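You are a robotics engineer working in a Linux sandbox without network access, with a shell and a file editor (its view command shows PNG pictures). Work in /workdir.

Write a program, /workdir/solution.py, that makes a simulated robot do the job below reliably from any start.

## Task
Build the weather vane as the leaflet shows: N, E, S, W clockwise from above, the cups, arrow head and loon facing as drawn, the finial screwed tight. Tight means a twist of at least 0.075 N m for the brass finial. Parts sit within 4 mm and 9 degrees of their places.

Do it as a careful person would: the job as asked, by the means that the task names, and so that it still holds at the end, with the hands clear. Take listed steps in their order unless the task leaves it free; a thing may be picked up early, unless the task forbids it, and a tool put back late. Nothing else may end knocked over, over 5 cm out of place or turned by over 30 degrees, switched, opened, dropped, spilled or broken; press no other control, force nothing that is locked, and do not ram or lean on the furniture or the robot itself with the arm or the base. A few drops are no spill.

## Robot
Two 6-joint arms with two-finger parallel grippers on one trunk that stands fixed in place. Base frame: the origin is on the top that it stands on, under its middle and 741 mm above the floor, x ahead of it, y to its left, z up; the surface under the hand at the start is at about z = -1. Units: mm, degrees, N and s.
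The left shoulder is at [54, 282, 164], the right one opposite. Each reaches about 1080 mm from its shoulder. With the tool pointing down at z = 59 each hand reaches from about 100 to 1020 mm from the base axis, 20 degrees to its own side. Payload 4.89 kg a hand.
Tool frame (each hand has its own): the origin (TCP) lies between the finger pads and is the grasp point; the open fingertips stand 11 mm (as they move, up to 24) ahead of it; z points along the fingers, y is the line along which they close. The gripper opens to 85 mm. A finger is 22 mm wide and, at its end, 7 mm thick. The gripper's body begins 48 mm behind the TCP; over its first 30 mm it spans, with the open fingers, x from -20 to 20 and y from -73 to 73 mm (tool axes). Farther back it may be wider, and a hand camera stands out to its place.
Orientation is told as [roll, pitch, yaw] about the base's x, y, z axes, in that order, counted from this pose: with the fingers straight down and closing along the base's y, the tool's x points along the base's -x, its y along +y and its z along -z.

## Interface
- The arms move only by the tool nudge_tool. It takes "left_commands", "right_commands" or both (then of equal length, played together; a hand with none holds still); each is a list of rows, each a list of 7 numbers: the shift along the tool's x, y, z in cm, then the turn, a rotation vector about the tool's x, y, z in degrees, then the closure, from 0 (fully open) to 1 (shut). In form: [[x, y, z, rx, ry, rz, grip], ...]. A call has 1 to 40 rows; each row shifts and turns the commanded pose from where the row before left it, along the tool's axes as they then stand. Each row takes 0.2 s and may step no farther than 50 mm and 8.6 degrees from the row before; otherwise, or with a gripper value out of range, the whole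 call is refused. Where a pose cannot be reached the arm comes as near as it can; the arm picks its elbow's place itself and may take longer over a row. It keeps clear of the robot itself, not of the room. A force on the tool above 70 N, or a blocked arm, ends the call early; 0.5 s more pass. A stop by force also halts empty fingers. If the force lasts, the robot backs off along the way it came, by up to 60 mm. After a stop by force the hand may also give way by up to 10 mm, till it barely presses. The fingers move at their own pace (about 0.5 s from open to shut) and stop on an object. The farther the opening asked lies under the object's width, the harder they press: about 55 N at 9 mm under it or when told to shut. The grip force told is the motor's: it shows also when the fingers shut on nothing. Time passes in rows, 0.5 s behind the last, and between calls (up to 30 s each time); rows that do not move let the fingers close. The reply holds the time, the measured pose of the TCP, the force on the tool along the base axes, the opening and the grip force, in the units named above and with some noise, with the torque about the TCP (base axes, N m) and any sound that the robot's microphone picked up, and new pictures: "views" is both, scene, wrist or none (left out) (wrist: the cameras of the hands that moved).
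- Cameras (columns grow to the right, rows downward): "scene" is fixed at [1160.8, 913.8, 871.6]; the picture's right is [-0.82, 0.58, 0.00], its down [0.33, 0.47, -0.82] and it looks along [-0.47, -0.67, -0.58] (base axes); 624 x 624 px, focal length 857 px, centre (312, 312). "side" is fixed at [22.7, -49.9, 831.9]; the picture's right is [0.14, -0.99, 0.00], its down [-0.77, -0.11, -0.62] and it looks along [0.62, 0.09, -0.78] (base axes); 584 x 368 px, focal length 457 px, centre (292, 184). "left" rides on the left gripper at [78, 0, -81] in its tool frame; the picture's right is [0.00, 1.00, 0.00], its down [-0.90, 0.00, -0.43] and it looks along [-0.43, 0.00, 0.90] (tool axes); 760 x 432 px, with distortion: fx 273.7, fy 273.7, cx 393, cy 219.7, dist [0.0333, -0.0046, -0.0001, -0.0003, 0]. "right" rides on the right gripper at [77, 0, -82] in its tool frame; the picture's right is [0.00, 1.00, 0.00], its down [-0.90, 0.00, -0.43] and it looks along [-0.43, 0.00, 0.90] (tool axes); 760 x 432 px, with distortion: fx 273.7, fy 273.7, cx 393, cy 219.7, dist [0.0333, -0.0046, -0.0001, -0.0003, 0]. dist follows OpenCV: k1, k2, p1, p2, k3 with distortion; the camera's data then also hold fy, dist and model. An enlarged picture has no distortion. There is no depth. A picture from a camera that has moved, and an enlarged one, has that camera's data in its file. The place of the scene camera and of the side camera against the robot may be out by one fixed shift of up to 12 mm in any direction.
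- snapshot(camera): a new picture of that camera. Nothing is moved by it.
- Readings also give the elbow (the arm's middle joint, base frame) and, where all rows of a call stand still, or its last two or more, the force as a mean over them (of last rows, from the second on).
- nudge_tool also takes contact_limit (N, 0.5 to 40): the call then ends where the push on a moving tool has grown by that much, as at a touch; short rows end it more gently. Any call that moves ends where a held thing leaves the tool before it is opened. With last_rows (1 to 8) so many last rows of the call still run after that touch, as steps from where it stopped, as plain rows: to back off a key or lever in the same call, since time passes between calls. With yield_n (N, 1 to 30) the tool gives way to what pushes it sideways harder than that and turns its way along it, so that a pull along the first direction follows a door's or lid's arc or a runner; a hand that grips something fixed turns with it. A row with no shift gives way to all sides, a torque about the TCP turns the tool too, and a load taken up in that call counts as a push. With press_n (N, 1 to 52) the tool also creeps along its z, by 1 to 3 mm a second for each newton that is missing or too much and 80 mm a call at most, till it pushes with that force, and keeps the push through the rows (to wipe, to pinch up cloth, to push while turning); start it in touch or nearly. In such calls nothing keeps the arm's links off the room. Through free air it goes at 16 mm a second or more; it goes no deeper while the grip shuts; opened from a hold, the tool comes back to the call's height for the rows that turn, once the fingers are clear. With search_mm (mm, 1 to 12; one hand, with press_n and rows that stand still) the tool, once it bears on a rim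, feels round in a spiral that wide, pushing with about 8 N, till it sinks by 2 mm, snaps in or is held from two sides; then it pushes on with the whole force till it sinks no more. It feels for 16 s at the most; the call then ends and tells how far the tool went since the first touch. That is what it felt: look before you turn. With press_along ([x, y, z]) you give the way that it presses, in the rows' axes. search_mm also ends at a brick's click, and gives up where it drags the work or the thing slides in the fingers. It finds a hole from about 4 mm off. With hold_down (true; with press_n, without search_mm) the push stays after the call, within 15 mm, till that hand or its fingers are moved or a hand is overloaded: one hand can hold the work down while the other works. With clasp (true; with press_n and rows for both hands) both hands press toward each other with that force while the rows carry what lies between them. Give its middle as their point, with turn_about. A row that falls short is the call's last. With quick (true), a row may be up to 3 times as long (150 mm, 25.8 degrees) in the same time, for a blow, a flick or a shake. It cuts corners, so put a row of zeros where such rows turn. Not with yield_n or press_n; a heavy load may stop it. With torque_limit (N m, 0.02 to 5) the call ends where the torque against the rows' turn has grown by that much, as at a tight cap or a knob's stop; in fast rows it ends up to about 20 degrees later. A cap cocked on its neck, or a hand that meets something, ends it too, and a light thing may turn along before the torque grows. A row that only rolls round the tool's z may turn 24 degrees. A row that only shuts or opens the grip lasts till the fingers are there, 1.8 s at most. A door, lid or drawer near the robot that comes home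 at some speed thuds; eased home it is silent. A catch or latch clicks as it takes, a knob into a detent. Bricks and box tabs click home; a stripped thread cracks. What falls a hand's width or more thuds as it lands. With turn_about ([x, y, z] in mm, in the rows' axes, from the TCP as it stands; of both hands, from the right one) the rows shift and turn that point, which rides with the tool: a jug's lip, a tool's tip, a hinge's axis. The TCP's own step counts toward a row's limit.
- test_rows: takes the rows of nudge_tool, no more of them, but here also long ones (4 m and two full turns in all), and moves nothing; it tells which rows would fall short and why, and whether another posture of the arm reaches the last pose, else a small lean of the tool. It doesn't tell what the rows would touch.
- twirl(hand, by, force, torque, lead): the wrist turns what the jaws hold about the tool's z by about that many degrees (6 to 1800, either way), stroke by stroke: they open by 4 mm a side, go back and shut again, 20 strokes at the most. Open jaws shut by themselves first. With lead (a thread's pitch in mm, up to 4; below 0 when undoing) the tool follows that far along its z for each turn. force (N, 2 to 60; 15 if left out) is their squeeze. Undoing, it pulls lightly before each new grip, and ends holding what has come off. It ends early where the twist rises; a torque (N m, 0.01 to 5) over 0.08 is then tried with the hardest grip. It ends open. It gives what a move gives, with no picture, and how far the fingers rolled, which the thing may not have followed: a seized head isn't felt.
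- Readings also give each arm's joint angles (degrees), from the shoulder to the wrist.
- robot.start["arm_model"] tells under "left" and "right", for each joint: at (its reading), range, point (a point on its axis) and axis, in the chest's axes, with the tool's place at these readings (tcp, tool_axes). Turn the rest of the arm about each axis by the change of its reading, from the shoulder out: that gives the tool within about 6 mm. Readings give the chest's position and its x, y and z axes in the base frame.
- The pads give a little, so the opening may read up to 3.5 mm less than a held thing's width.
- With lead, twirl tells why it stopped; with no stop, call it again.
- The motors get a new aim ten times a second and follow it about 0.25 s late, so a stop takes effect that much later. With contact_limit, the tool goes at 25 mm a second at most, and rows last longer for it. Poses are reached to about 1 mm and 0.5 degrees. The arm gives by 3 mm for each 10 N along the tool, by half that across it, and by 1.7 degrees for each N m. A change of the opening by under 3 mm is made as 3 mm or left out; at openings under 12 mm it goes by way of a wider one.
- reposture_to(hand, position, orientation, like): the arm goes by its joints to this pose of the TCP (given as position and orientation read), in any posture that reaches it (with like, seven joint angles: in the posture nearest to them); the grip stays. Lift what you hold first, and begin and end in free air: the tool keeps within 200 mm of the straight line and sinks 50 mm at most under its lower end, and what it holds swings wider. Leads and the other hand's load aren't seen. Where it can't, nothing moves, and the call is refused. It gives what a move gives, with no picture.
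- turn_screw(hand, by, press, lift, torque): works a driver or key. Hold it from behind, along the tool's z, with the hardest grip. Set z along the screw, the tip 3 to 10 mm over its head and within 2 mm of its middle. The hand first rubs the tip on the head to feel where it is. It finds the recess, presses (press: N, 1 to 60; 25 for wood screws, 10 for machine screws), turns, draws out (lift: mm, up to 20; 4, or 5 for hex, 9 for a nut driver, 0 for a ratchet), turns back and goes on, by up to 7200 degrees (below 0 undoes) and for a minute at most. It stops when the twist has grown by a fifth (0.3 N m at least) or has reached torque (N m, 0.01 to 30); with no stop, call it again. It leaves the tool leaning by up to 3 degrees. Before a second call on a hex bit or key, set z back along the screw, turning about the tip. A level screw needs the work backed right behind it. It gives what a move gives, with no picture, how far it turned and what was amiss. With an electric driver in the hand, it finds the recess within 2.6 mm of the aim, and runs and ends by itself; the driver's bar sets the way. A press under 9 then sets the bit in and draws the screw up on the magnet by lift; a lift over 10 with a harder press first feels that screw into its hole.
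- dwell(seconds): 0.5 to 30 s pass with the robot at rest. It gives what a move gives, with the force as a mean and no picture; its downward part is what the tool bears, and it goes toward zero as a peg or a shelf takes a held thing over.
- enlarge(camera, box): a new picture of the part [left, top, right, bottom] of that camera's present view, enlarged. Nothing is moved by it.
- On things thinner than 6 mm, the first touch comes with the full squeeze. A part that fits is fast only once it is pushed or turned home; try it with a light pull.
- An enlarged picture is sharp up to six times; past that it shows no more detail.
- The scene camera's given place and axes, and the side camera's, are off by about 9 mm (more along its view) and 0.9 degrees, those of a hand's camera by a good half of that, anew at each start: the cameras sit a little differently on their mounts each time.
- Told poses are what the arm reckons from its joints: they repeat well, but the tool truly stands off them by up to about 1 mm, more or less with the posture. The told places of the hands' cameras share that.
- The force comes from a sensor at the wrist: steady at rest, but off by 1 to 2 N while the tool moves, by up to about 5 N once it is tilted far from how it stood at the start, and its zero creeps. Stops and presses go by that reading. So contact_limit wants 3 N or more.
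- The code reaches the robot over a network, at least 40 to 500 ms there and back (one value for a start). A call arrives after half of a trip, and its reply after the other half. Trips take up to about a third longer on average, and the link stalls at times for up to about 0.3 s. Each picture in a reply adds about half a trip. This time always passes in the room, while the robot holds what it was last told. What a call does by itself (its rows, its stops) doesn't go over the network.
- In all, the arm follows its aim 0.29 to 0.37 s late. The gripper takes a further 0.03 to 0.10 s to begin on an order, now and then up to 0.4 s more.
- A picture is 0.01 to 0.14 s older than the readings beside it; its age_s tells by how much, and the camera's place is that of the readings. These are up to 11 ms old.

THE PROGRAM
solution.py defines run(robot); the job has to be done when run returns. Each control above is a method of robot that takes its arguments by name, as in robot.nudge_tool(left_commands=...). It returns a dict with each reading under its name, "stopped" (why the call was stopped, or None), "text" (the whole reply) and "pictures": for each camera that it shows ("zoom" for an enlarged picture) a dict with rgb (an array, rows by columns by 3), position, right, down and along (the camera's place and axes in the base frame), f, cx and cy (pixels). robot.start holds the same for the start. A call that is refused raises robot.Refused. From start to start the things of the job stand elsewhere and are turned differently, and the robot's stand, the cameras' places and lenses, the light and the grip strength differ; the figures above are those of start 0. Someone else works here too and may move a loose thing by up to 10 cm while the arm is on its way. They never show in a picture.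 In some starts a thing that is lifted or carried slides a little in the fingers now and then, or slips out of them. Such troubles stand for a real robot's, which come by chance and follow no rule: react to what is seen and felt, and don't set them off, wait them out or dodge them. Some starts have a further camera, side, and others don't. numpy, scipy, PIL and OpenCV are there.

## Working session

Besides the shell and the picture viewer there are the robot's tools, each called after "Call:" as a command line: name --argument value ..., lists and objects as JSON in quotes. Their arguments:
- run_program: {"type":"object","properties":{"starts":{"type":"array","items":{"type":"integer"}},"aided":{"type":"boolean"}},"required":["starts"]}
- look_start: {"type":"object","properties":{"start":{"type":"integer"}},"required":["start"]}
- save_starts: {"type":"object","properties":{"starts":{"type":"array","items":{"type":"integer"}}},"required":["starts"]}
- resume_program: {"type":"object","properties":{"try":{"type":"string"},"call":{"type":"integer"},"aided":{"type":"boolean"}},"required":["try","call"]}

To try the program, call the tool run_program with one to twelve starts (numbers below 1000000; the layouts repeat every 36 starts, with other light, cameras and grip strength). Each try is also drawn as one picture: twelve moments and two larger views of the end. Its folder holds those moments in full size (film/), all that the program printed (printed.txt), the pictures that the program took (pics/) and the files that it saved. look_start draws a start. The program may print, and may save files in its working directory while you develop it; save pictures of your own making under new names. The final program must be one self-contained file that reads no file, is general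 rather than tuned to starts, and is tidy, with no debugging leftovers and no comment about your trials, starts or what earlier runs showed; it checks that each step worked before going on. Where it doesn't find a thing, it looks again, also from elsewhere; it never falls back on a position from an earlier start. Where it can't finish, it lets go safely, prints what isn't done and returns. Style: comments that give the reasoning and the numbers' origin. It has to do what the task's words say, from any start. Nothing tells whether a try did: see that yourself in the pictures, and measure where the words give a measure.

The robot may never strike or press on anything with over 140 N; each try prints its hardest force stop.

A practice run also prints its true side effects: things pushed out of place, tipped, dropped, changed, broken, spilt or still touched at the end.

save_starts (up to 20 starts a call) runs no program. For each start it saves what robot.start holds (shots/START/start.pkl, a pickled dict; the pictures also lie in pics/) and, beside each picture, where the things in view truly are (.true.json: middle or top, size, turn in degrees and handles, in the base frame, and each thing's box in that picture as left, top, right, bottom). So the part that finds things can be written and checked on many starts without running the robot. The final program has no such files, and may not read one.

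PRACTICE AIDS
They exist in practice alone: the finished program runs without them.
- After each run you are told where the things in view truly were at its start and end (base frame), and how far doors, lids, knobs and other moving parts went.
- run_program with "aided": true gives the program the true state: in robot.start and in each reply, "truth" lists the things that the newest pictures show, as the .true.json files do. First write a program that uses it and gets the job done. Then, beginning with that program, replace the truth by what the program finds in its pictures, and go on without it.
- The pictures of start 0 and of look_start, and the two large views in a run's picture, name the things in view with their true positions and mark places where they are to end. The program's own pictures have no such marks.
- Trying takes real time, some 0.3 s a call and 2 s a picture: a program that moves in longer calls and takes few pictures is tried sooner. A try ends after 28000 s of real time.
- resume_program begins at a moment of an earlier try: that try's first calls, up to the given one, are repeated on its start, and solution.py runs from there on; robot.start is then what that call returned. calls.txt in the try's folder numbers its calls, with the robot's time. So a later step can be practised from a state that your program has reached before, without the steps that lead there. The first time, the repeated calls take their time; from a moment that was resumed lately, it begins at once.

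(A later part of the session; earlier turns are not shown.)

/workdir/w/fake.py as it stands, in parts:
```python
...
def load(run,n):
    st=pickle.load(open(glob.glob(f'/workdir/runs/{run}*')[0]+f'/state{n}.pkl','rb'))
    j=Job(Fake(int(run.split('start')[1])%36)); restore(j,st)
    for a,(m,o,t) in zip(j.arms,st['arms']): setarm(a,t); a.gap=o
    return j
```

```bash
cd /workdir && cat src/e_world.py src/f_job.py
```

```text
# ------------------------------------------------------------------------------------------------
# Keeping clear
# ------------------------------------------------------------------------------------------------

class Room:
    """What one arm has to keep clear of: the things, the board and the other arm."""

    def __init__(self, arm, other, things, level):
        self.arm, self.level = arm, level
        self.cloud = np.vstack([np.empty((0, 3))] + [carry(thing.place, thing.shape.skin) for thing in things])
        self.tree = cKDTree(self.cloud)
        self.other = np.vstack([other.chain.limbs(other.angles), (*carry(other.tool, (20, 0, -60)), 90)])

    def round_shape(self, shape, place):
        """The gap (up to 20 mm) between a placed shape and its surroundings."""
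        near = self.tree.query_ball_point(carry(place, shape.middle), shape.radius + 20)
        local = carry(inverse(place), self.cloud[near])
        local = local[((local > shape.corners.min(0) - 20) & (local < shape.corners.max(0) + 20)).all(1)]
        return min(-shape.depth(local).max(initial=-20), carry(place, shape.corners)[:, 2].min() - self.level)

    def round_arm(self, tool):
        """The gap (up to 40 mm) round the arm's links; far below zero where the arm doesn't reach."""
        angles = self.arm.chain.solve(tool)
        if angles is None:
            return -100.0
        limbs = self.arm.chain.limbs(angles)
        centres, radii = limbs[:, :3], limbs[:, 3]
        to_things = self.tree.query(centres, distance_upper_bound=105)[0]
        # The robot itself holds its arms a hand's width apart, and would fall short there.
        to_other = (cdist(centres, self.other[:, :3]) - self.other[:, 3] - 30).min(1)
        return min(40, (np.min([to_things, to_other, centres[:, 2] - self.level], axis=0) - radii).min())

    def clearance(self, tool, gap, load=None):
        """The least gap round arm, hand and load; a load is (shape, its pose in the tool's frame)."""
        gaps = [self.round_arm(tool), self.round_shape(hand_shape(round(gap)), tool)]
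        return min(gaps + ([self.round_shape(load[0], tool @ load[1])] if load else []))

    def turning_points(self, a, b):
        """The poses from a to b such that the wrist rolls the way that its joint allows."""
        ends = [self.arm.chain.solve(tool) for tool in (a, b)]
        if any(angles is None for angles in ends) or np.abs(ends[1] - ends[0]).max() < 100:
            return [b]
        path = [self.arm.chain.forward(ends[0] + share * (ends[1] - ends[0]))[0] for share in (1 / 3, 2 / 3)]
        for tool, share in zip(path, (1 / 3, 2 / 3)):
            tool[:3, 3] = (a + share * (b - a))[:3, 3]
        return path + [b]

    def is_clear(self, path, gap, load, margin):
        """Whether a path keeps the margin; near an end that has less, a little less than that end has."""
        ends = [(tool, self.clearance(tool, gap, load) - 1.5) for tool in (path[0], path[-1])]
        for a, b in zip(path, path[1:]):
            mm, degrees = distance(a, b)
            for share in np.linspace(0, 1, 2 + int(mm / 12 + degrees / 4))[1:]:
                tool = between(a, b, share)
                needed = min(margin, *(has + 0.05 * distance(tool, end)[0] for end, has in ends))
                if self.clearance(tool, gap, load) < needed:
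                    return False
        return True

    def route(self, goal, gap, load=None):
        """The lowest clear way to the goal, or None."""
        start = self.arm.tool

        def over(tool, share, height):
            tool = tool.copy()
            tool[:3, 3] = *(start + share * (goal - start))[:2, 3], height
            return tool

        def ways():
            yield self.turning_points(start, goal)
            lowest = max(start[2, 3], goal[2, 3])
            for height in np.arange(lowest, max(lowest, 400) + 60, 25):
                for out, on in ((None, 0.7), (0.3, None), (0, None), (None, 1), (0, 1)):
                    a = start if out is None else over(start, out, height)
                    b = goal if on is None else over(goal, on, height)
                    yield [a] * (out is not None) + self.turning_points(a, b) + [goal] * (on is not None)

        return next((path for margin in (14, 7) for path in ways()
                     if self.is_clear([start] + path, gap, load, margin)), None)


# ------------------------------------------------------------------------------------------------
# Choosing a grasp
# ------------------------------------------------------------------------------------------------

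PLAY = 6.0  # the pads open by this much on each side of a part
STEEPEST = 60  # tilted further, the gripper's body would lie on the board
# Where a pinch may lie on the pad, as (mm from the pad's lower side, mm from its tip)
PAD_SPOTS = [(11, 13), (11, 9), (11, 6.5), (7, 6.5), (11, 4.5), (7, 4.5), (4, 4.5), (11, 3), (4, 3)]


@dataclass
class Plan:
    arm: Arm
    grasp: np.ndarray  # the tool's pose in the part's frame
    centre: np.ndarray  # the pinch in the tool's frame
    width: float
    pick: np.ndarray  # the part's pose now and at its place, out of their lookalikes
    put: np.ndarray


def tilt_of(tool):
    return angle_between(tool[:3, 2], -UP)


def grasps(part, target):
    """All the ways to pinch a part, as (tool pose in its frame, pinch, width), the soundest first."""
    found = []
    for (centre, way, width), sign, angle in product(part.pinches, (1, -1), range(0, 360, 5)):
        along = -UP if abs(way[2]) < 0.5 else X_AXIS
        axes = np.eye(4)
        axes[:3, :3] = np.column_stack([np.cross(sign * way, along), sign * way, along])
        axes = axes @ pose(turn=(0, angle, 0))
        tools = [place @ axes for place in (part.place, target)]
        if max(map(tilt_of, tools)) > STEEPEST + 0.5:
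            continue
        # An upright hand is best; a tilted one should have its camera on top, out of harm's way.
        cost = sum(tilt_of(tool) / 60 + 0.7 * (tool[2, 0] < -0.1) for tool in tools)
        for side, bite in PAD_SPOTS:
            pinch = np.array([(side - 11) * np.sign(tools[0][2, 0]), 0, fingertip(width) - bite])
            found.append((cost + 8 / side + 8 / bite, pose(centre) @ axes @ pose(-pinch), pinch, width))
    return [grasp[1:] for grasp in sorted(found, key=lambda grasp: grasp[0])]


def roomiest(room, places, grasp, width, rise):
    """Of these poses of a part, the one where the hand comes down best: (merit, pose), or None."""
    options = []
    for place in places:
        tool = place @ grasp
        hand = hand_shape(round(width + 2 * PLAY))
        gap = room.round_shape(hand, tool)
        if gap < 1 or room.round_shape(fingers_shape(round(width)), tool) < 1:
            continue
        # The body needs more room than the pads: it is measured less well and it swings wider.
        body = room.round_shape(body_shape(), tool)
        above = [shifted(tool, (0, 0, z)) for z in np.linspace(0, rise, 5)]
        if body < 5 or min(room.round_arm(above[0]), room.round_arm(above[-1])) < 0:
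            continue
        if min(room.round_shape(hand, tool) for tool in above[1:]) < 1:
            continue
        angles = room.arm.chain.solve(tool)
        strain = (np.abs(angles - room.arm.chain.range.mean(1)) / np.ptp(room.arm.chain.range, axis=1))
        height = room.arm.chain.forward(angles)[1][3:, 2].min()
        options.append((min(gap, 6) / 3 + body / 10 + min(height, 250) / 100 - 4 * (strain ** 2).sum(), place))
    return max(options, key=lambda option: option[0], default=None)


def choose_grasp(rooms, part, target, rise):
    """The soundest grasp that one of the arms can make both where the part is and where it goes."""
    for grasp, pinch, width in grasps(part, target):
        itself = carry(inverse(grasp), part.shape.skin)
        if hand_shape(round(width + 2.5)).depth(itself).max() > -0.4:
            continue
        plans = []
        for room in rooms:
            pick = roomiest(room, part.lookalikes(part.place), grasp, width, 60)
            put = pick and roomiest(room, part.lookalikes(target), grasp, width, rise)
            if put:
                plans.append((pick[0] + put[0], Plan(room.arm, grasp, pinch, width, pick[1], put[1])))
        if plans:
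            return max(plans, key=lambda plan: plan[0])[1]
    return None


# ------------------------------------------------------------------------------------------------
# Finding things
# ------------------------------------------------------------------------------------------------

SURE = 0.65  # right poses agree with the picture by 0.75 or more, wrong ones by under 0.55
ON_LEVEL = (3, 3, 0.1, 0.02, 0.02, 6)  # how a thing that stands on the board may be off
BOARD = 5.0  # the board's thickness


def grid(frame, x, y, step):
    """Points in a frame's level plane; x and y are (from, to)."""
    return carry(frame, [(a, b, 0) for a in np.arange(*x, step) for b in np.arange(*y, step)])


def placed(things):
    return [(thing.shape, thing.place) for thing in things]


class Bench:
    """The two arms, and what they know of the table."""

    def __init__(self, robot):
        self.robot = robot
        self.arms = self.right, self.left = Arm(robot, "right"), Arm(robot, "left")
        # Till the foot is measured: a middling size of the kit, and a board on the robot's level.
        self.scale, self.board = 0.96, pose((500, 0, BOARD)) @ spin(90)
        self.foot = Thing("foot", Shape(foot_solids(), scale=self.scale, step=2))
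        self.leaflet = Thing("leaflet", Shape(leaflet_solids(), scale=self.scale, step=6))
        self.parts = []

    def things(self, without=()):
        stands = [part.stand for part in self.parts if part.stand]
        return [thing for thing in (self.foot, self.leaflet, *self.parts, *stands)
                if thing.place is not None and thing not in without]

    def other(self, arm):
        return self.left if arm is self.right else self.right

    def room(self, arm, without=()):
        return Room(arm, self.other(arm), self.things(without), self.board[2, 3])

    def screens(self, arm, thing, tool=None, load=None):
        """What may hide a thing from this arm's camera: the fingers, their load, the things near the ray."""
        tool = arm.tool if tool is None else tool
        ray = np.linspace((tool @ arm.mount)[:3, 3], carry(thing.place, thing.shape.middle), 30)
        near = [other for other in self.things([thing])
                if cdist(ray, [carry(other.place, other.shape.middle)]).min()
                < other.shape.radius + thing.shape.radius]
        return [(fingers_shape(round(arm.gap)), tool), *([(load[0], tool @ load[1])] if load else []), *placed(near)]

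    def parking(self, arm):
        """High up and drawn in, with the shoulder swung back from the leaflet."""
        return shifted(tool_axes(0), (140, 235 if arm is self.left else -235, 700))

    def park(self, arm):
        if distance(arm.tool, self.parking(arm))[0] > 10:
            self.drive(arm, self.room(arm).route(self.parking(arm), arm.gap), 240)

    def drive(self, arm, path, speed):
        if path is None:
            raise Mishap(f"the {arm.side} arm has no clear way")
        arm.go(*path, speed=speed)

    def travel(self, arm, goal, without=(), load=None):
        self.park(self.other(arm))
        self.drive(arm, self.room(arm, without).route(goal, arm.gap, load), 150 if load else 240)

    def travel_to_any(self, arms, goals):
        """Bring the first arm that can to the first of its goals(arm) with room, and tell which arm."""
        for arm in arms:
            self.park(self.other(arm))
            room = self.room(arm)
            for goal in goals(arm):
                path = room.clearance(goal, arm.gap) >= 12 and room.route(goal, arm.gap)
                if path:
                    arm.go(*path, speed=240)
                    return arm
        raise Mishap("there is no room to look from")

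    def nearest_first(self, point):
        return self.arms if carry(inverse(self.board), point)[0] < 60 else self.arms[::-1]

    def face(self, point, away, leans, yaws=(0, 40, -40, 80, -80, 120, -120)):
        """Point a hand's camera at a point, and tell which arm's. The camera leans by 25 degrees itself."""
        return self.travel_to_any(self.nearest_first(point), lambda arm: (
            arm.viewpoint(point, yaw, lean, away, 25 - lean) for lean in leans for yaw in yaws))

    def find_leaflet(self):
        """Look back at it from high up. It stands close before the shoulders, so it is sought first."""
        arm, shape = self.right, self.leaflet.shape
        table = pose((0, 0, self.board[2, 3] - BOARD))
        places = [(-100, 0), (20, 15), (-180, -15), (120, 30)]
        for first in range(3):
            self.travel_to_any([arm], lambda _: [shifted(tool_axes(yaw, 38), (380, y, 480))
                                                 for y, yaw in places[first:] + places[:first]])
            view = arm.look(box((90, 380), (-420, 420), (0, 200)))
            turns = [spin(yaw) for yaw in range(64, 117, 2)]
            found = candidates(view, shape, turns, grid(table, (200, 400), (-220, 280), 6), tolerance=8, most=6)
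            screens = [(fingers_shape(round(arm.gap)), arm.tool)]
            spread = (15, 15, 0.2, 0.1, 0.1, 3) if self.foot.place is not None else (15, 15, 5, 1, 0.7, 3)
            place, score = max((refine([view], shape, place, spread, screens, (15, 10, 6, 4, 2))
                                for _, place in found), key=lambda fit: fit[1])
            log("leaflet", score, place, view, shape)  # dev
            if score > SURE:
                self.leaflet.place = place
                return
        raise Mishap("the leaflet is not to be seen")

    def find_foot(self):
        """Look over the table from high up, where nothing on it can be in the way."""
        arm, shape = self.right, self.foot.shape
        for x, y in ((0, 0), (-200, 0), (0, -130), (200, 0)):
            area = self.board @ pose((x, y, 0))
            self.travel_to_any([arm], lambda _: [arm.viewpoint(area[:3, 3], yaw, 15, 500) for yaw in (0, 40, 80)])
            view = arm.look(carry(area, box(520, 340, 0)))
            spots = grid(area, (-220, 220), (-130, 130), 4)
            for _, place in candidates(view, shape, turns_of(shape, np.eye(4), 4, 4), spots, tolerance=4):
                place, _ = refine([view], shape, place, (8, 8, 8, 0.5, 0.5, 6), reaches=(6, 4, 3, 2))
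                close = arm.look(carry(place, shape.corners))
                # The camera isn't calibrated yet, so this fit is left free to tilt and rise.
                if refine([close], shape, place, (9, 9, 25, 1.5, 1.5, 3), reaches=(6, 4, 3, 2, 1, 0.5))[1] > SURE:
                    # Of the plate's four sides, the one towards the robot and the leaflet is north.
                    self.foot.place = pose(place[:3, 3]) @ spin(90 + wrap(yaw_of(place) - 90, 90))
                    return
        raise Mishap("the foot is not to be seen")

    def calibrate(self, arm):
        """See the bare foot from five sides: only the camera's true mounting fits all the views.

        The first arm to do so also measures the foot's place and the kit's size.
        """
        first = arm is self.right
        outline = carry(self.foot.place, self.foot.shape.corners)
        middle = carry(self.foot.place, (0, 0, 100))
        shape, sights = Shape(foot_solids(), step=2), []
        for yaw, lean, tilt in ((0, 10, 0), (90, 25, 0), (120, 45, -25), (-60, 25, 0), (-90, 8, 50)):
            self.travel_to_any([arm], lambda _: [
                arm.viewpoint(middle, (yaw + turn) * (1 if first else -1), lean, away, tilt)
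                for away in (330, 400) for turn in (0, 25, -25, 50, -50, 75, -75)])
            view = arm.look(outline, margin=12)

            def poses(numbers, view=view):
                place = pose(numbers[:3]) @ spin(numbers[3]) @ np.diag([*[numbers[4]] * 3, 1])
                return place, view.told @ pose(numbers[5:8], numbers[8:])

            sights.append((view, shape, [(fingers_shape(round(arm.gap)), arm.tool)], poses))
        start = [*self.foot.place[:3, 3], yaw_of(self.foot.place), self.scale, *[0] * 6]
        spread = [*((10, 10, 10, 2, 0.04) if first else (0.3, 0.3, 0.3, 0.2, 0.001)), 6, 6, 6, 0.6, 0.6, 0.6]
        numbers = adjust(sights, start, spread, (12, 10, 8, 6, 4, 3, 2, 1.5, 1, 0.7, 0.5))
        scores = []
        for view, _, screens, poses in sights:
            place, view.camera = poses(numbers)
            scores.append(agreement(view, shape, place, screens))
        log("cal", np.round(scores, 2), numbers.round(3).tolist())  # dev
        if np.mean(scores) < SURE:
            raise Mishap(f"the {arm.side} camera's views of the foot don't agree")
        arm.mounting_error = pose(numbers[5:8], numbers[8:])
        if first:
            self.scale = numbers[4]
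            self.board = pose(numbers[:3]) @ spin(numbers[3])
            self.foot = Thing("foot", Shape(foot_solids(), scale=self.scale, step=2), self.board)
            self.leaflet.shape = Shape(leaflet_solids(), scale=self.scale, step=6)

    def move_leaflet(self, goal):
        """Carry it by its top edge, just off the table: dragged, it would dig its corner in."""
        arm, leaflet = self.right, self.leaflet
        grasp = LEAN @ pose((0, 1, CARD * self.scale - 4)) @ STRAIGHT_DOWN
        back, lift = pose((0, 0, -48)), pose((0, 0, 12))
        for _ in range(3):
            if distance(leaflet.place, goal)[0] < 12:
                return
            self.travel(arm, leaflet.place @ grasp @ back)
            arm.open_to(40)
            if not arm.follow([leaflet.place @ grasp], contact_limit=5):
                arm.open_to(0)
                level = arm.tool[2, 3]
                arm.follow([lift @ arm.tool], speed=40)
                arm.follow([lift @ goal @ grasp], contact_limit=8)
                log("card", arm.gap, arm.force)  # dev
                arm.follow([shifted(arm.tool, (0, 0, level - arm.tool[2, 3]))], speed=10, contact_limit=5)
                arm.open_to(40)
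                leaflet.place = arm.tool @ inverse(grasp)
            arm.go(arm.tool @ back)
            arm.open_to(FULL_GAP)
            self.find_leaflet()
        if distance(leaflet.place, goal)[0] > 30:
            raise Mishap("the leaflet can't be moved")

    def make_room(self, arm):
        """Move the leaflet sideways if this arm's shoulder would brush it over its half of the board."""
        side, other = (1 if arm is self.left else -1), self.other(arm)
        spots = [(390, 110, 20), (390, -170, 20), (150, 110, 0), (0, -170, 20), (-90, -90, 100), (-90, 90, 100)]
        postures = [(arm, shifted(tool_axes(0), carry(self.board, (side * x, y, z)))) for x, y, z in spots]
        solved = [(a, a.chain.solve(tool)) for a, tool in postures + [(other, self.parking(other))]]
        limbs = np.vstack([a.chain.limbs(angles) for a, angles in solved if angles is not None])
        skin = cKDTree(self.leaflet.shape.skin)
        places = [self.leaflet.place @ pose((x, 0, 0)) for x in sorted(range(-250, 251, 10), key=abs)]
        gaps = np.array([(skin.query(carry(inverse(place), limbs[:, :3]))[0] - limbs[:, 3]).min()
                         for place in places])
        log("room", arm.side, gaps[0], gaps.max())  # dev
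        if gaps[0] < min(25, gaps.max() - 10):
            self.move_leaflet(places[np.argmax(gaps > min(45, gaps.max() - 3))])

    def search(self, parts, areas):
        """Look for these parts in these areas of the table, each 300 x 200 mm."""
        tiles = []
        for area in areas:
            arm = self.face(area[:3, 3], 480, (25, 35, 45))
            tiles.append((arm.look(carry(area, box(400, 260, (0, 50)))), grid(area, (-150, 150), (-100, 100), 3)))
        dump("survey", tiles, self.board, self.scale)  # dev
        # A part may look much like another, or like a bit of a larger one. So the clearest matches
        # are taken first, and the rest are sought again with those masked.
        for enough in (0.8, 0.55):
            known, fits = placed(self.things()), []
            for part in {part.name: part for part in parts if part.place is None}.values():
                rests = turns_of(part.shape, part.laid_out, part.fold)
                found = [(score, view, place) for view, spots in tiles
                         for score, place in candidates(view, part.shape, rests, spots, known, most=4)]
                for _, view, place in sorted(found, key=lambda fit: -fit[0])[:6]:
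                    stand = [(part.stand.shape, place @ inverse(part.laid_out))] if part.stand else []
                    place, score = refine([view], part.shape, place, ON_LEVEL, stand, (3, 2, 1, 0.6))
                    if score > enough:
                        fits.append((score + part.shape.radius / 500, part.name, place))
            for score, name, place in sorted(fits, key=lambda fit: -fit[0]):
                part = next((part for part in parts if part.name == name and part.place is None), None)
                if part and self.is_vacant(part, place):
                    part.stands_at(place)
                    log("found", part.name, score - part.shape.radius / 500, inverse(self.board) @ place)  # dev
        self.read_letters([part for part in parts if part.name in "NESW" and part.place is not None])

    def is_vacant(self, part, place):
        """Whether, seen from above, no other thing takes up this place."""
        taken = cKDTree(np.vstack([carry(other.place, other.shape.skin)[:, :2] for other in self.things([part])]))
        return np.mean(taken.query(carry(place, part.shape.skin)[:, :2])[0] < 2) < 0.1

    def read_letters(self, letters):
        """From above the letters look alike: see each from the front, and try all of them both ways round."""
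        fits = []
        for letter_ in letters:
            front = yaw_of(letter_.place) - 90
            yaws = sorted((wrap(front + turn) for turn in (0, 180, 30, -30, 150, -150)), key=abs)
            arm = self.face(carry(letter_.place, (0, 0, 20)), 220, (50, 40), yaws)
            view = arm.look(carry(letter_.place, letter_.shape.corners))
            screens = self.screens(arm, letter_)
            fits.append([max((refine([view], other.shape, letter_.place @ spin(turn), ON_LEVEL, screens)
                              for turn in (0, 180)), key=lambda fit: fit[1]) for other in letters])
            log("letter", [fit[1] for fit in fits[-1]], view, letters[np.argmax([f[1] for f in fits[-1]])].shape, max(fits[-1], key=lambda f: f[1])[0])  # dev
        scores = np.array([[score for _, score in row] for row in fits]).reshape(len(letters), len(letters))
        for spot, which in zip(*linear_sum_assignment(-scores)):
            letters[which].stands_at(fits[spot][which][0])
```

```bash
cd /workdir && cat src/g_build.py src/z_dev.py; cat w/fake.py; cat w/t8.py; cat w/vs.py; cat w/dev.py
```

```text
# ------------------------------------------------------------------------------------------------
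# Building
# ------------------------------------------------------------------------------------------------

HOVER = 12.0  # a part waits this high over the mast's tip or a socket's mouth


class Job(Bench):
    def prepare(self):
        for arm in self.arms:
            arm.go(shifted(arm.tool, (0, 0, 450 - arm.tool[2, 3])), self.parking(arm), speed=240)
        self.find_leaflet()
        self.find_foot()
        self.calibrate(self.right)
        self.find_leaflet()
        self.home = self.leaflet.place
        self.calibrate(self.left)
        self.parts = [Part(design, self.scale) for design in designs()]
        self.search(self.parts, [self.board @ pose((x, y, 0)) for x in (300, 0, -300) for y in (-120, 80)])

    def plan(self, part, target, rise):
        for arm in self.nearest_first(part.place[:3, 3]):
            self.make_room(arm)
            self.park(self.other(arm))
            plan = choose_grasp([self.room(arm, [part])], part, target, rise)
            if plan:
                log("plan", part.name, arm.side, "tilts", tilt_of(plan.pick @ plan.grasp), tilt_of(plan.put @ plan.grasp), "pinch", plan.centre)  # dev
                return plan
        raise Mishap(f"there is no way to grasp the {part.name}")

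    def take(self, part, target, rise):
        plan = self.plan(part, target, rise)
        arm, part.place = plan.arm, plan.pick
        room = self.room(arm)
        above = [shifted(part.place @ plan.grasp, (0, 0, z)) for z in (55, 70, 85, 100)]
        self.travel(arm, next((tool for tool in above if room.clearance(tool, FULL_GAP) > 10), above[-1]))
        arm.open_to(FULL_GAP)
        view = arm.look(carry(part.place, part.shape.corners))
        place, score = refine([view], part.shape, part.place, ON_LEVEL, self.screens(arm, part))
        log("  close", score, inverse(part.place) @ place, view, part.shape, place)  # dev
        part.place = place
        tool = place @ plan.grasp
        arm.open_to(plan.width + 2 * PLAY)
        arm.go(shifted(tool, (0, 0, arm.tool[2, 3] - tool[2, 3])))
        arm.go(tool, contact_limit=5)
        arm.settle(tool)
        log("  open", arm.gap, arm.opening, inverse(tool) @ arm.tool, arm.force)  # dev
        arm.open_to(plan.width - 9)
        log("  shut", arm.gap, plan.width, inverse(tool) @ arm.tool, arm.force)  # dev
        held = inverse(arm.tool) @ place
        view = arm.look(carry(part.place, part.shape.corners))  # dev
        p, s = refine([view], part.shape, place, (2, 2, 2, 2, 5, 3), self.screens(arm, part), frame=arm.tool @ pose(plan.centre))  # dev
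        log("  held0", s, inverse(arm.tool) @ p @ inverse(held), view, part.shape, p)  # dev
        arm.go(shifted(arm.tool, (0, 0, 30)), speed=40)
        part.place = None
        return plan, held

    def vane(self):
        return [self.foot] + [part for part in self.parts if part.seated]

    def lookout(self, arm, hover, load, carrier):
        """A pose near the hovering one from which the camera sees past the load to foot and carrier."""
        room, lens, options = self.room(arm), View(arm.lens), []
        back = unit(hover[:3, 0] * (-1, -1, 0))
        offsets = [away * back for away in (0, 40, 80, 120, 160)] + [y * hover[:3, 1] for y in (50, -50, 90, -90)]
        for offset in (offset + up * UP for offset in offsets for up in (20, 60)):
            tool = shifted(hover, offset)
            if room.clearance(tool, arm.gap, load) > 14:
                shown = [Outline(lens, thing.shape, thing.place, self.screens(arm, thing, tool, load),
                                 tool @ arm.mount, most=150).shown for thing in (self.foot, carrier)]
                options.append((min(shown[0], 0.5) + min(shown[1], 0.6) - np.linalg.norm(offset) / 600, tool))
        return max(options, key=lambda option: option[0], default=(0, hover))[1]

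    def see_foot(self, arm, load=None):
        """The foot is loose and gives way to small pushes; all that is on it goes along."""
        foot = self.foot
        view = arm.look(carry(foot.place, foot.shape.corners))
        place, score = refine([view], foot.shape, foot.place, (4, 4, 0.2, 0.05, 0.05, 3),
                              self.screens(arm, foot, load=load), (5, 3, 2, 1, 0.5))
        log("  foot", score, inverse(foot.place) @ place, view, foot.shape, place)  # dev
        motion = place @ inverse(foot.place)
        for thing in self.vane():
            thing.place = motion @ thing.place

    def see_carrier(self, arm, carrier, load=None):
        """Arms have play on the mast: they turn, and tip by some degrees towards their heavier side."""
        view = arm.look(carry(carrier.place, carrier.shape.corners))
        place, score = refine([view], carrier.shape, carrier.place, (0.7, 0.7, 0.7, 3, 3, 6),
                              self.screens(arm, carrier, load=load), (8, 6, 4, 3, 2, 1, 0.5, 0.3))
        log("  carrier", score, inverse(self.foot.place) @ place, view, carrier.shape, place)  # dev
        motion = place @ inverse(carrier.place)
        for thing in self.vane():
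            if thing is carrier or getattr(thing, "carrier", None) is carrier:
                thing.place = motion @ thing.place

    def put(self, part, plan, held, carrier, rise):
        arm = plan.arm
        relative = inverse(carrier.place) @ plan.put
        hover = shifted(plan.put @ inverse(held), (0, 0, rise))
        self.travel(arm, self.lookout(arm, hover, (part.shape, held), carrier), load=(part.shape, held))
        load = part.shape, held
        self.see_foot(arm, load)
        if carrier is not self.foot:
            self.see_carrier(arm, carrier, load)
        target = carrier.place @ relative
        self.travel(arm, shifted(target @ inverse(held), (0, 0, rise + 8)), load=load)
        fingers = [(fingers_shape(round(arm.gap)), arm.tool)]
        view = arm.look(carry(arm.tool @ held, part.shape.corners))
        place, score = refine([view], part.shape, arm.tool @ held, (2, 2, 2, 2, 5, 3), fingers, frame=arm.tool @ pose(plan.centre))
        log("  held1", score, inverse(arm.tool) @ place @ inverse(held), arm.gap, view, part.shape, place)  # dev
        place, score = refine([view], part.shape, arm.tool @ held, (0.3, 1, 0.3, 0.2, 0.3, 0.3), fingers, frame=arm.tool @ pose(plan.centre))
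        log("  tight", score, inverse(arm.tool) @ place @ inverse(held))  # dev
        held = inverse(arm.tool) @ place
        seat = target @ inverse(held)

        def over(height):
            return shifted(seat, (0, 0, height))

        arm.go(over(rise))
        arm.go(over(rise - HOVER + 4))
        arm.settle(over(rise - HOVER + 4))
        for height, speed in ((rise - HOVER - 6, 6), (5, 25), (-2, 6)):
            stopped = arm.follow([shifted(arm.tool, (0, 0, over(height)[2, 3] - arm.tool[2, 3]))], speed, contact_limit=6)
            log("  down", height, inverse(target) @ arm.tool @ held, arm.force, arm.gap)  # dev
            if stopped:
                break
        if (arm.tool - seat)[2, 3] > 3 or part.name == "finial":
            log("  STUCK")  # dev
            part.place = arm.tool @ held
            snap(self, "stuck")  # dev
            raise Mishap("stuck")
        arm.open_to(plan.width + 2 * PLAY)
        arm.go(over(min(rise, 30)), speed=50)
        arm.go(over(max(rise, 55)), speed=100)

    def fit(self, name, carrier_name, relative):
        part = next(part for part in self.parts if part.name == name and not part.seated)
        carrier = next(thing for thing in self.things() if thing.name == carrier_name)
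        relative = shifted(relative, (self.scale - 1) * relative[:3, 3])
        depth = MAST_TOP * self.scale - relative[2, 3] if carrier is self.foot else PEG * self.scale
        plan, held = self.take(part, carrier.place @ relative, depth + HOVER)
        self.put(part, plan, held, carrier, depth + HOVER)
        part.place, part.seated = carrier.place @ relative, True
        arm, part.carrier = plan.arm, carrier
        if carrier is not self.foot:
            self.see_carrier(arm, carrier)
        view = arm.look(carry(part.place, part.shape.corners))
        place, score = refine([view], part.shape, part.place, (2, 2, 0.3, 2, 2, 5), self.screens(arm, part))
        log("  seated", score, inverse(part.place) @ place, view, part.shape, place)  # dev

    def run(self):
        self.prepare()
        for step in steps():
            snap(self)  # dev
            self.fit(*step)


def run(robot):
    Job(robot).run()
import pickle, time as _time
_n=[0]
def _fmt(a):
    if isinstance(a,np.ndarray) and a.shape==(4,4):
        return '(%.1f %.1f %.1f |%.1f %.1f %.1f)'%(*a[:3,3],*Rotation.from_matrix(a[:3,:3]).as_euler('xyz',True))
    if isinstance(a,np.ndarray): return str(np.round(a,2).tolist())
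    if isinstance(a,float): return '%.2f'%a
    if isinstance(a,(list,tuple)): return '['+' '.join(_fmt(x) for x in a)+']'
    return str(a)
def log(*args):
    views=[a for a in args if isinstance(a,View)]; shapes=[a for a in args if isinstance(a,Shape)]
    poses=[a for a in args if isinstance(a,np.ndarray) and a.shape==(4,4)]
    k=next((i for i,a in enumerate(args) if isinstance(a,Shape)),len(args))
    text=' '.join(_fmt(a) for a in args[:k] if not isinstance(a,View))
    if views:
        _n[0]+=1; text+=' #%d'%_n[0]
        v=views[0]; im=(255*(v.rgb[:,:,::-1]/255.)**0.75).astype('u1').copy()
        for sh,p in zip(shapes,poses[-len(shapes):]):
            for q in Outline(v,sh,p,most=1500).pixels: cv2.circle(im,tuple(int(x) for x in np.round(q*8)),7,(0,255,0),-1,cv2.LINE_AA,3)
        cv2.putText(im,'%d '%_n[0]+text[:40],(3,18),0,.6,(255,0,255),2)
        cv2.imwrite('v%03d.jpg'%_n[0],im)
        pickle.dump(({k:x for k,x in v.__dict__.items() if k!='_edges'},poses),open('v%03d.pkl'%_n[0],'wb'))
    with open('log.txt','a') as f: f.write(text+'\n')
def _plain(a):
    if isinstance(a,View): return {k:x for k,x in a.__dict__.items() if k!='_edges'}
    if isinstance(a,(list,tuple)): return [_plain(x) for x in a]
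    return a
def dump(name,*args):
    import os
    while os.path.exists(name+'.pkl'): name+='_'
    pickle.dump(_plain(args),open(name+'.pkl','wb'))
_calls=[0]
def snap(job,tag=''):
    st=dict(scale=job.scale,board=job.board,foot=job.foot.place,leaflet=job.leaflet.place,home=job.home,
        parts=[(p.place,p.seated,p.stand.place if p.stand else None) for p in job.parts],
        arms=[(a.mounting_error,a.opening,a.tool) for a in job.arms],calls=_calls[0],
        start={k:v for k,v in job.robot.start.items() if k in('arm_model','chest position')},lens=[a.lens for a in job.arms],mount=[a.mount for a in job.arms])
    pickle.dump(st,open('state%02d%s.pkl'%(sum(p.seated for p in job.parts),tag),'wb'))
    log('== call',_calls[0],'t',_calls[-1],'cpu',_time.process_time())
def restore(job,st):
    job.scale=s=st['scale']; job.board=st['board']; job.home=st['home']
    job.foot=Thing('foot',Shape(foot_solids(),scale=s,step=2),st['foot']); job.leaflet=Thing('leaflet',Shape(leaflet_solids(),scale=s,step=6),st['leaflet'])
    job.parts=[Part(d,s) for d in designs()]
    for p,(a,b,c) in zip(job.parts,st['parts']):
        p.place,p.seated=a,b
        if p.stand: p.stand.place=c
    for p in job.parts:
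        if p.seated: p.carrier=next(t for t in job.things() if t.name==next(c for n,c,_ in steps() if n==p.name))
    for a,(m,o,t),l,mo in zip(job.arms,st['arms'],st['lens'],st['mount']): a.mounting_error,a.opening,a.lens,a.mount=m,o,l,mo
class _Counting:
    def __init__(s,robot): s._r=robot; s.start=robot.start; s.Refused=robot.Refused
    def __getattr__(s,name):
        f=getattr(s._r,name)
        def g(**k):
            r=f(**k); _calls[:]=[_calls[0]+1,r.get('time_s',_calls[-1])]; return r
        return g
_run=run
RESUME=None
#RESUME_HERE
def run(robot):
    if not RESUME: return _run(_Counting(robot))
    st=pickle.loads(RESUME); _calls[:]=[st['calls'],0]
    r=_Counting(robot); r.start=dict(robot.start); r.start.update(st['start']); r.start['pictures']={'right':st['lens'][0],'left':st['lens'][1]}
    job=Job(r); restore(job,st); _n[0]=100
    resumed(job)
def resumed(job):
    for step in steps()[sum(p.seated for p in job.parts):]:
        snap(job); job.fit(*step)
from dev import *
class Fake:
    def __init__(s,i): s.start=pickle.load(open(f'/workdir/shots/{i}/start.pkl','rb'))
def setarm(arm,tool):
    arm.tool=tool; arm.angles=arm.chain.solve(tool); assert arm.angles is not None
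Lf=pickle.load(open('/workdir/w/leaf36.pkl','rb'))
def bench(i):
    b=Bench(Fake(i)); F,s,P,_=Lf[i]; b.scale=s; b.board=F
    b.foot=Thing('foot',Shape(foot_solids(),scale=s,step=2),F); b.leaflet=Thing('leaflet',Shape(leaflet_solids(),scale=s,step=6),P)
    for a in b.arms: setarm(a,b.parking(a))
    return b
def terms(room,tool):
    a=room.arm.chain.solve(tool)
    if a is None: return None
    L=room.arm.chain.limbs(a); c,r=L[:,:3],L[:,3]
    return round((room.tree.query(c)[0]-r).min()), round(((cdist(c,room.other[:,:3])-room.other[:,3]).min(1)-r).min())
def load(run,n):
    st=pickle.load(open(glob.glob(f'/workdir/runs/{run}*')[0]+f'/state{n}.pkl','rb'))
    j=Job(Fake(int(run.split('start')[1])%36)); restore(j,st)
    for a,(m,o,t) in zip(j.arms,st['arms']): setarm(a,t); a.gap=o
    return j
from fake import *
from lf2 import mk
import time
i=int(sys.argv[1])
tiles,F,s=pickle.load(open(f'../runs/012_start{i}/survey.pkl','rb')); tiles=[(mk(v),sp) for v,sp in tiles]
b=bench(i); b.board=b.foot.place=F; b.scale=s; b.parts=[Part(d,s) for d in designs()]
it=iter(tiles)
class A:
    def look(s,*a): return next(it)[0]
b.face=lambda *a:A(); b.read_letters=lambda *a:None
t=time.time(); b.search(b.parts,[b.board @ pose((x, y, 0)) for x in (300, 0, -300) for y in (-120, 80)]); print(time.time()-t)
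pickle.dump([(p.place,p.stand.place if p.stand else None) for p in b.parts],open(f'parts{i}.pkl','wb'))
b.leaflet.place=None
for name,cn,rel in steps():
    part=next(p for p in b.parts if p.name==name and not p.seated); c=next(t for t in b.things() if t.name==cn)
    rel=shifted(rel,(s-1)*rel[:3,3]); depth=MAST_TOP*s-rel[2,3] if c is b.foot else PEG*s
    arm=b.nearest_first(part.place[:3,3])[0]; t=time.time()
    plan=choose_grasp([b.room(arm,[part])],part,c.place@rel,depth+12)
    if plan:
        A,B=plan.pick@plan.grasp,plan.put@plan.grasp
        print(name,arm.side,'tilt %.0f'%tilt_of(A),'yaw %.0f %.0f'%(yaw_of(A@STRAIGHT_DOWN),yaw_of(B@STRAIGHT_DOWN)),'camz %.1f'%A[2,0],plan.centre,'%.1fs'%(time.time()-t))
    else: print(name,None,time.time()-t)
    part.place,part.seated=c.place@rel,True
import sys,cv2,glob,numpy as np
from orth import sheet
r=sys.argv[1]; d=glob.glob(f'/workdir/runs/{r}*')[0]
ns=[]
for a in sys.argv[2:]:
    if '-' in a: x,y=a.split('-'); ns+=range(int(x),int(y)+1)
    else: ns.append(int(a))
c=1 if len(ns)==1 else 2 if len(ns)<=4 else 3 if len(ns)<=9 else 4
sheet([cv2.imread(f'{d}/v{n:03d}.jpg') for n in ns],c,'/workdir/w/o.png',min(1800,760*c))
import sys, pickle, glob
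sys.path.insert(0,'/workdir/w')
for f in sorted(glob.glob('/workdir/src/[a-z]_*.py')): exec(compile(open(f).read(),f,'exec'))
def log(*a): print(' '.join(_fmt(x) for x in a if not isinstance(x,(View,Shape))))
def dump(*a): pass
from orth import orth, ld, sheet
np.set_printoptions(precision=2,suppress=True,linewidth=200)
def draw(view,items,k=1,crop=False,name=''):
    im=cv2.resize(view.rgb[:,:,::-1],None,fx=k,fy=k,interpolation=cv2.INTER_CUBIC); im=(255*(im/255.)**0.75).astype('u1')
    allp=[]
    for it in items:
        o=Outline(view,it[0],it[1],it[2] if len(it)>2 else (),most=3000)
        for p in o.pixels: cv2.circle(im,tuple(int(v) for v in np.round(((p+.5)*k-.5)*8)),8,(0,255,0),-1,cv2.LINE_AA,3)
        allp.append(o.pixels)
    if crop:
        p=np.vstack(allp)*k
        if len(p):
            lo=np.maximum(p.min(0)-20,0).astype(int); hi=(p.max(0)+20).astype(int); im=im[lo[1]:hi[1],lo[0]:hi[0]].copy()
    cv2.putText(im,name,(3,14),0,.5,(255,0,255),2)
    return im
def fixed(pic,D):
    c=camera_pose(pic)@D; p=dict(pic); p.update(position=c[:3,3],right=c[:3,0],down=c[:3,1],along=c[:3,2]); return p
```

View /workdir/start0/pics/000_scene.png

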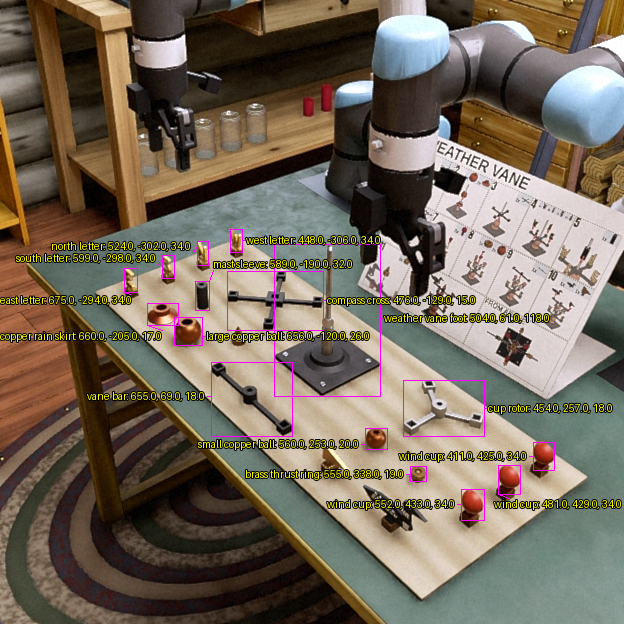

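View /workdir/w/leaflet.png

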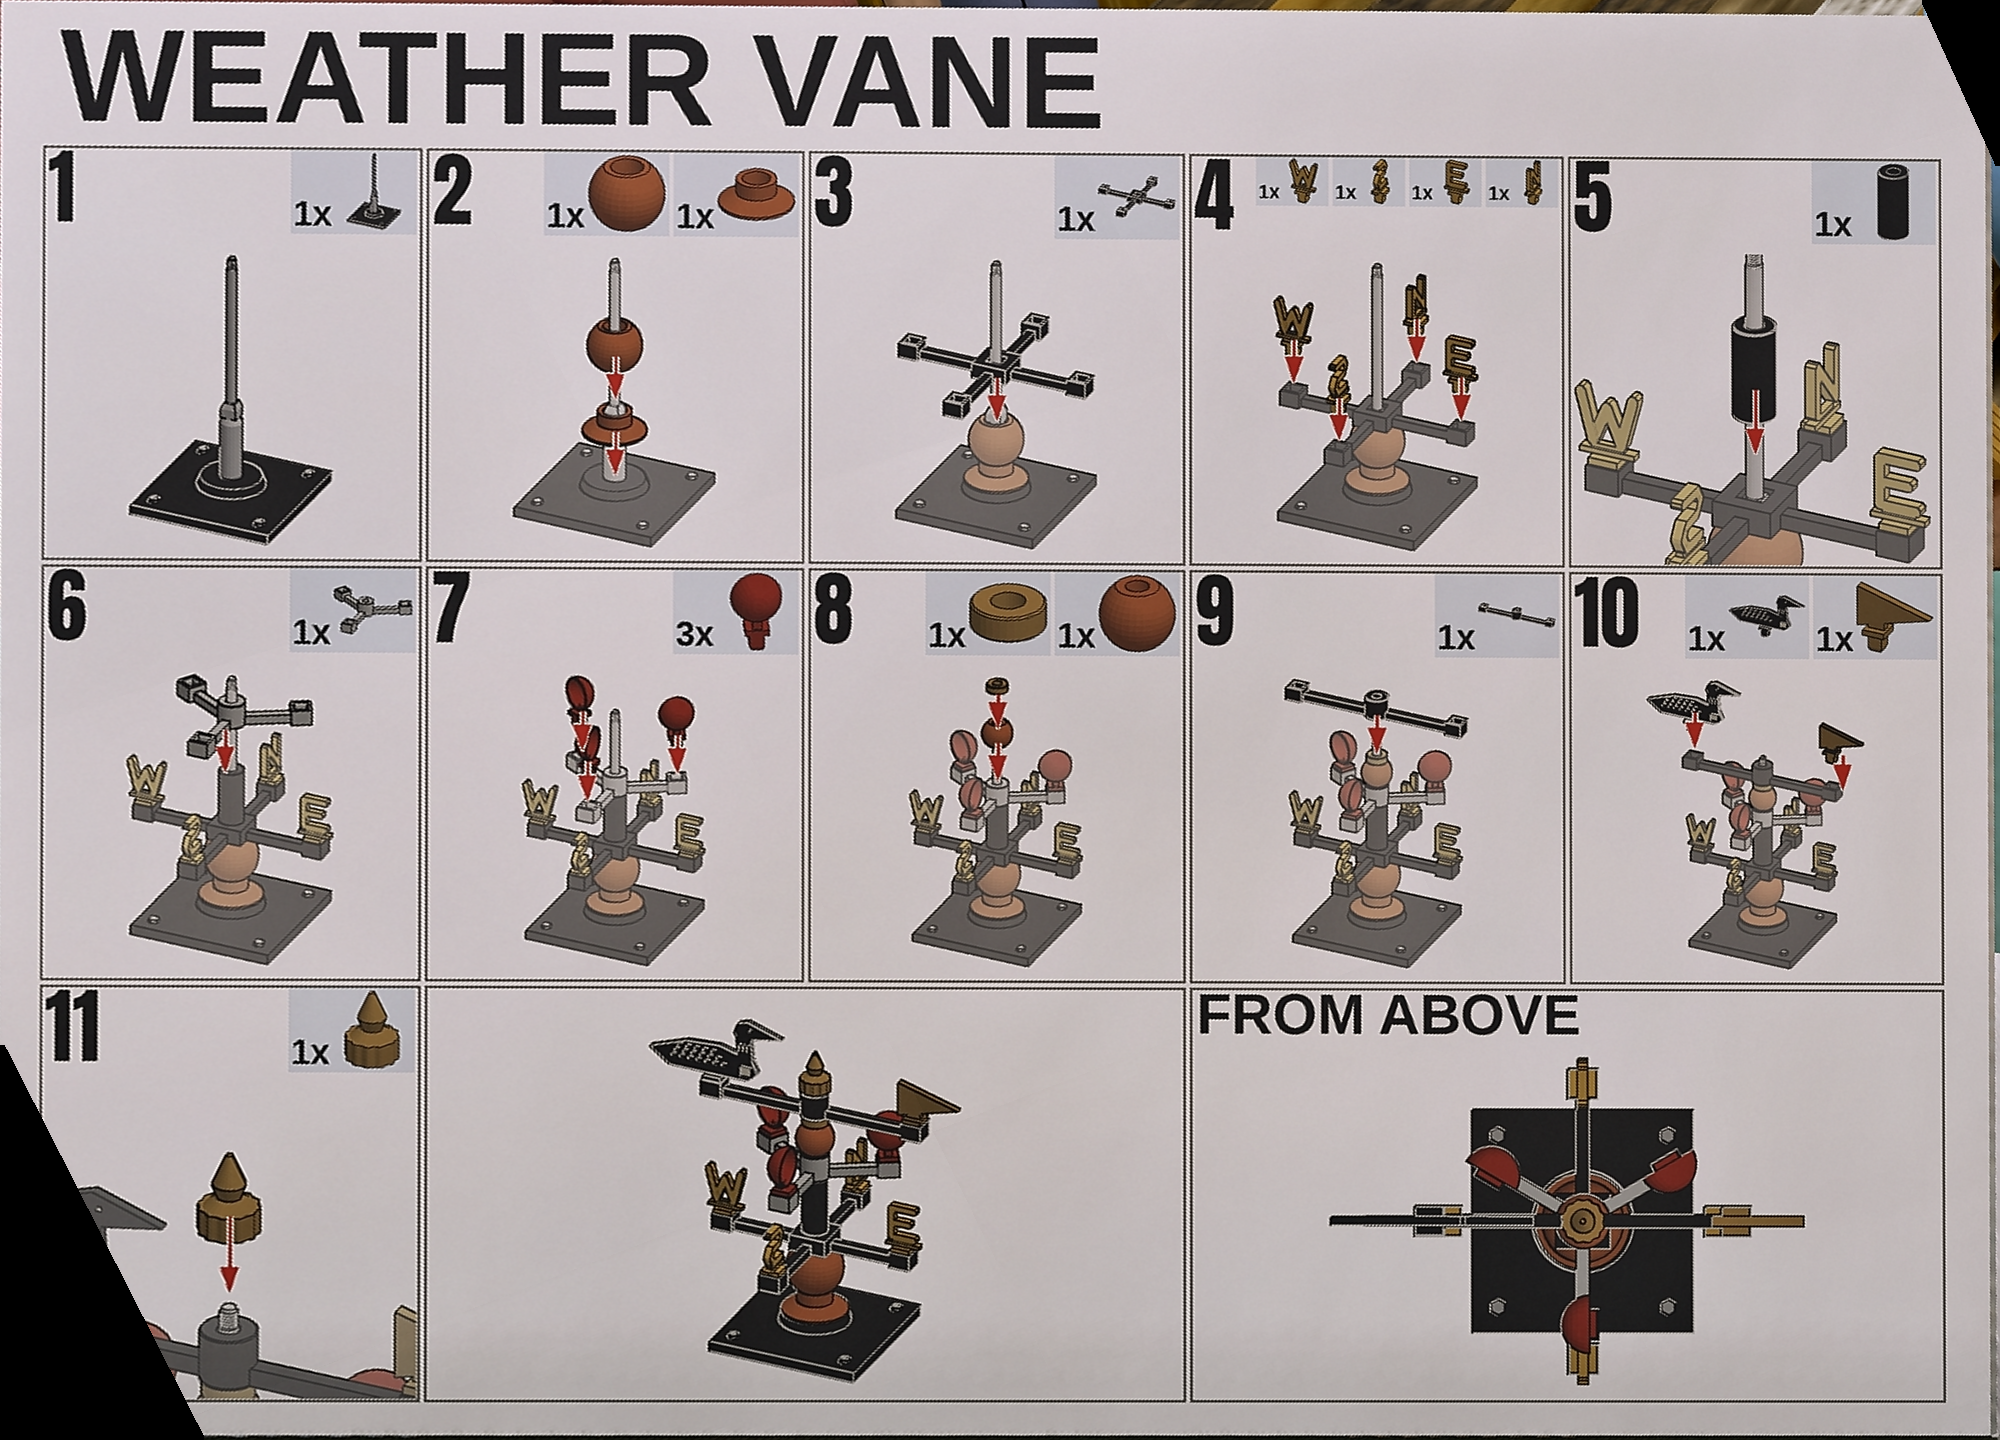

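```bash
cd /workdir && cat w/tab.py; ls shots/0; python3 - <<'E'
import json,glob,numpy as np
for i in range(36):
    f=sorted(glob.glob(f'/workdir/shots/{i}/**/*scene*.true.json',recursive=True))
    if i==0: print(f, json.load(open(f[0])) if f else None)
E
```

```text
import json, numpy as np, collections
def truth(i):
    T={}
    for c in ['scene','left','right','side']:
        try: d=json.load(open(f'/workdir/shots/{i}/pics/000_{c}.true.json'))
        except: continue
        for t in d['things']:
            T[(t['name'],tuple(t['centre']))]=t
    return list(T.values())
if __name__=='__main__':
    R=collections.defaultdict(list)
    for i in range(36):
        T=truth(i)
        f=[t for t in T if t['name']=='weather vane foot'][0]
        print(i,len(T),f['centre'],f['size'],f['yaw'],f['foot_top_z'], ''.join(t['name'][0] for t in sorted([t for t in T if 'letter' in t['name']],key=lambda t:t['centre'][0])))
        a=np.radians(f['yaw']-90); Rm=np.array([[np.cos(a),np.sin(a)],[-np.sin(a),np.cos(a)]])
        for t in T:
            p=Rm@(np.array(t['centre'][:2])-f['centre'][:2])
            R[t['name']].append([*p,(t['yaw']-f['yaw']+180)%360-180,*t['size'],t['foot_top_z'][0]-f['foot_top_z'][0],t['foot_top_z'][1]-f['foot_top_z'][0],t['tilt']])
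    np.set_printoptions(precision=1,suppress=True,linewidth=200)
    for k,v in R.items():
        v=np.array(v); print(k,len(v)); print('  min',v.min(0)); print('  max',v.max(0))
    print(set(k for i in range(36) for t in truth(i) for k in t))
pics
start.pkl
['/workdir/shots/0/pics/000_scene.true.json'] {'time_s': 0.0, 'things': [{'name': 'weather vane foot', 'centre': [504.0, 61.0, 118.0], 'size': [123.0, 123.0, 220.0], 'yaw': 93.0, 'tilt': 0, 'foot_top_z': [8.0, 228.0], 'box': [274, 244, 380, 396]}, {'name': 'copper rain skirt', 'centre': [660.0, -205.0, 17.0], 'size': [53.0, 53.0, 19.0], 'yaw': 93.0, 'tilt': 0, 'foot_top_z': [8.0, 27.0], 'box': [147, 303, 178, 325]}, {'name': 'large copper ball', 'centre': [656.0, -120.0, 26.0], 'size': [45.0, 45.0, 36.0], 'yaw': 93.0, 'tilt': 0, 'foot_top_z': [8.0, 44.0], 'box': [174, 317, 202, 345]}, {'name': 'compass cross', 'centre': [476.0, -129.0, 15.0], 'size': [168.0, 168.0, 13.0], 'yaw': 138.0, 'tilt': 0, 'foot_top_z': [8.0, 21.0], 'box': [227, 271, 323, 330]}, {'name': 'mast sleeve', 'centre': [589.0, -190.0, 32.0], 'size': [21.0, 21.0, 47.0], 'yaw': 93.0, 'tilt': 0, 'foot_top_z': [8.0, 55.0], 'box': [195, 281, 209, 310]}, {'name': 'cup rotor', 'centre': [454.0, 257.0, 18.0], 'size': [121.0, 105.0, 21.0], 'yaw': 93.0, 'tilt': 0, 'foot_top_z': [8.0, 29.0], 'box': [403, 380, 484, 436]}, {'name': 'small copper ball', 'centre': [560.0, 253.0, 20.0], 'size': [30.0, 30.0, 25.0], 'yaw': 93.0, 'tilt': 0, 'foot_top_z': [8.0, 32.0], 'box': [365, 428, 387, 449]}, {'name': 'brass thrust ring', 'centre': [555.0, 338.0, 19.0], 'size': [21.0, 21.0, 8.0], 'yaw': 93.0, 'tilt': 0, 'foot_top_z': [15.0, 23.0], 'box': [410, 466, 426, 481]}, {'name': 'vane bar', 'centre': [655.0, 69.0, 18.0], 'size': [187.0, 23.0, 21.0], 'yaw': 93.0, 'tilt': 0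, 'foot_top_z': [8.0, 29.0], 'box': [211, 362, 292, 436]}, {'name': 'north letter', 'centre': [524.0, -302.0, 34.0], 'size': [28.0, 15.0, 50.0], 'yaw': 93.0, 'tilt': 0, 'foot_top_z': [9.0, 59.0], 'box': [197, 241, 208, 265]}, {'name': 'east letter', 'centre': [675.0, -294.0, 34.0], 'size': [28.0, 15.0, 50.0], 'yaw': 93.0, 'tilt': 0, 'foot_top_z': [9.0, 59.0], 'box': [124, 268, 137, 292]}, {'name': 'south letter', 'centre': [599.0, -298.0, 34.0], 'size': [28.0, 15.0, 50.0], 'yaw': 93.0, 'tilt': 0, 'foot_top_z': [9.0, 59.0], 'box': [162, 255, 174, 278]}, {'name': 'west letter', 'centre': [448.0, -306.0, 34.0], 'size': [32.0, 15.0, 50.0], 'yaw': 93.0, 'tilt': 0, 'foot_top_z': [9.0, 59.0], 'box': [230, 229, 242, 252]}, {'name': 'wind cup', 'centre': [411.0, 425.0, 34.0], 'size': [32.0, 20.0, 50.0], 'yaw': 93.0, 'tilt': 0, 'foot_top_z': [9.0, 59.0], 'box': [533, 442, 554, 470]}, {'name': 'wind cup', 'centre': [481.0, 429.0, 34.0], 'size': [32.0, 20.0, 50.0], 'yaw': 93.0, 'tilt': 0, 'foot_top_z': [9.0, 59.0], 'box': [498, 465, 520, 494]}, {'name': 'wind cup', 'centre': [552.0, 433.0, 34.0], 'size': [32.0, 20.0, 50.0], 'yaw': 93.0, 'tilt': 0, 'foot_top_z': [9.0, 59.0], 'box': [461, 489, 484, 520]}]}
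```

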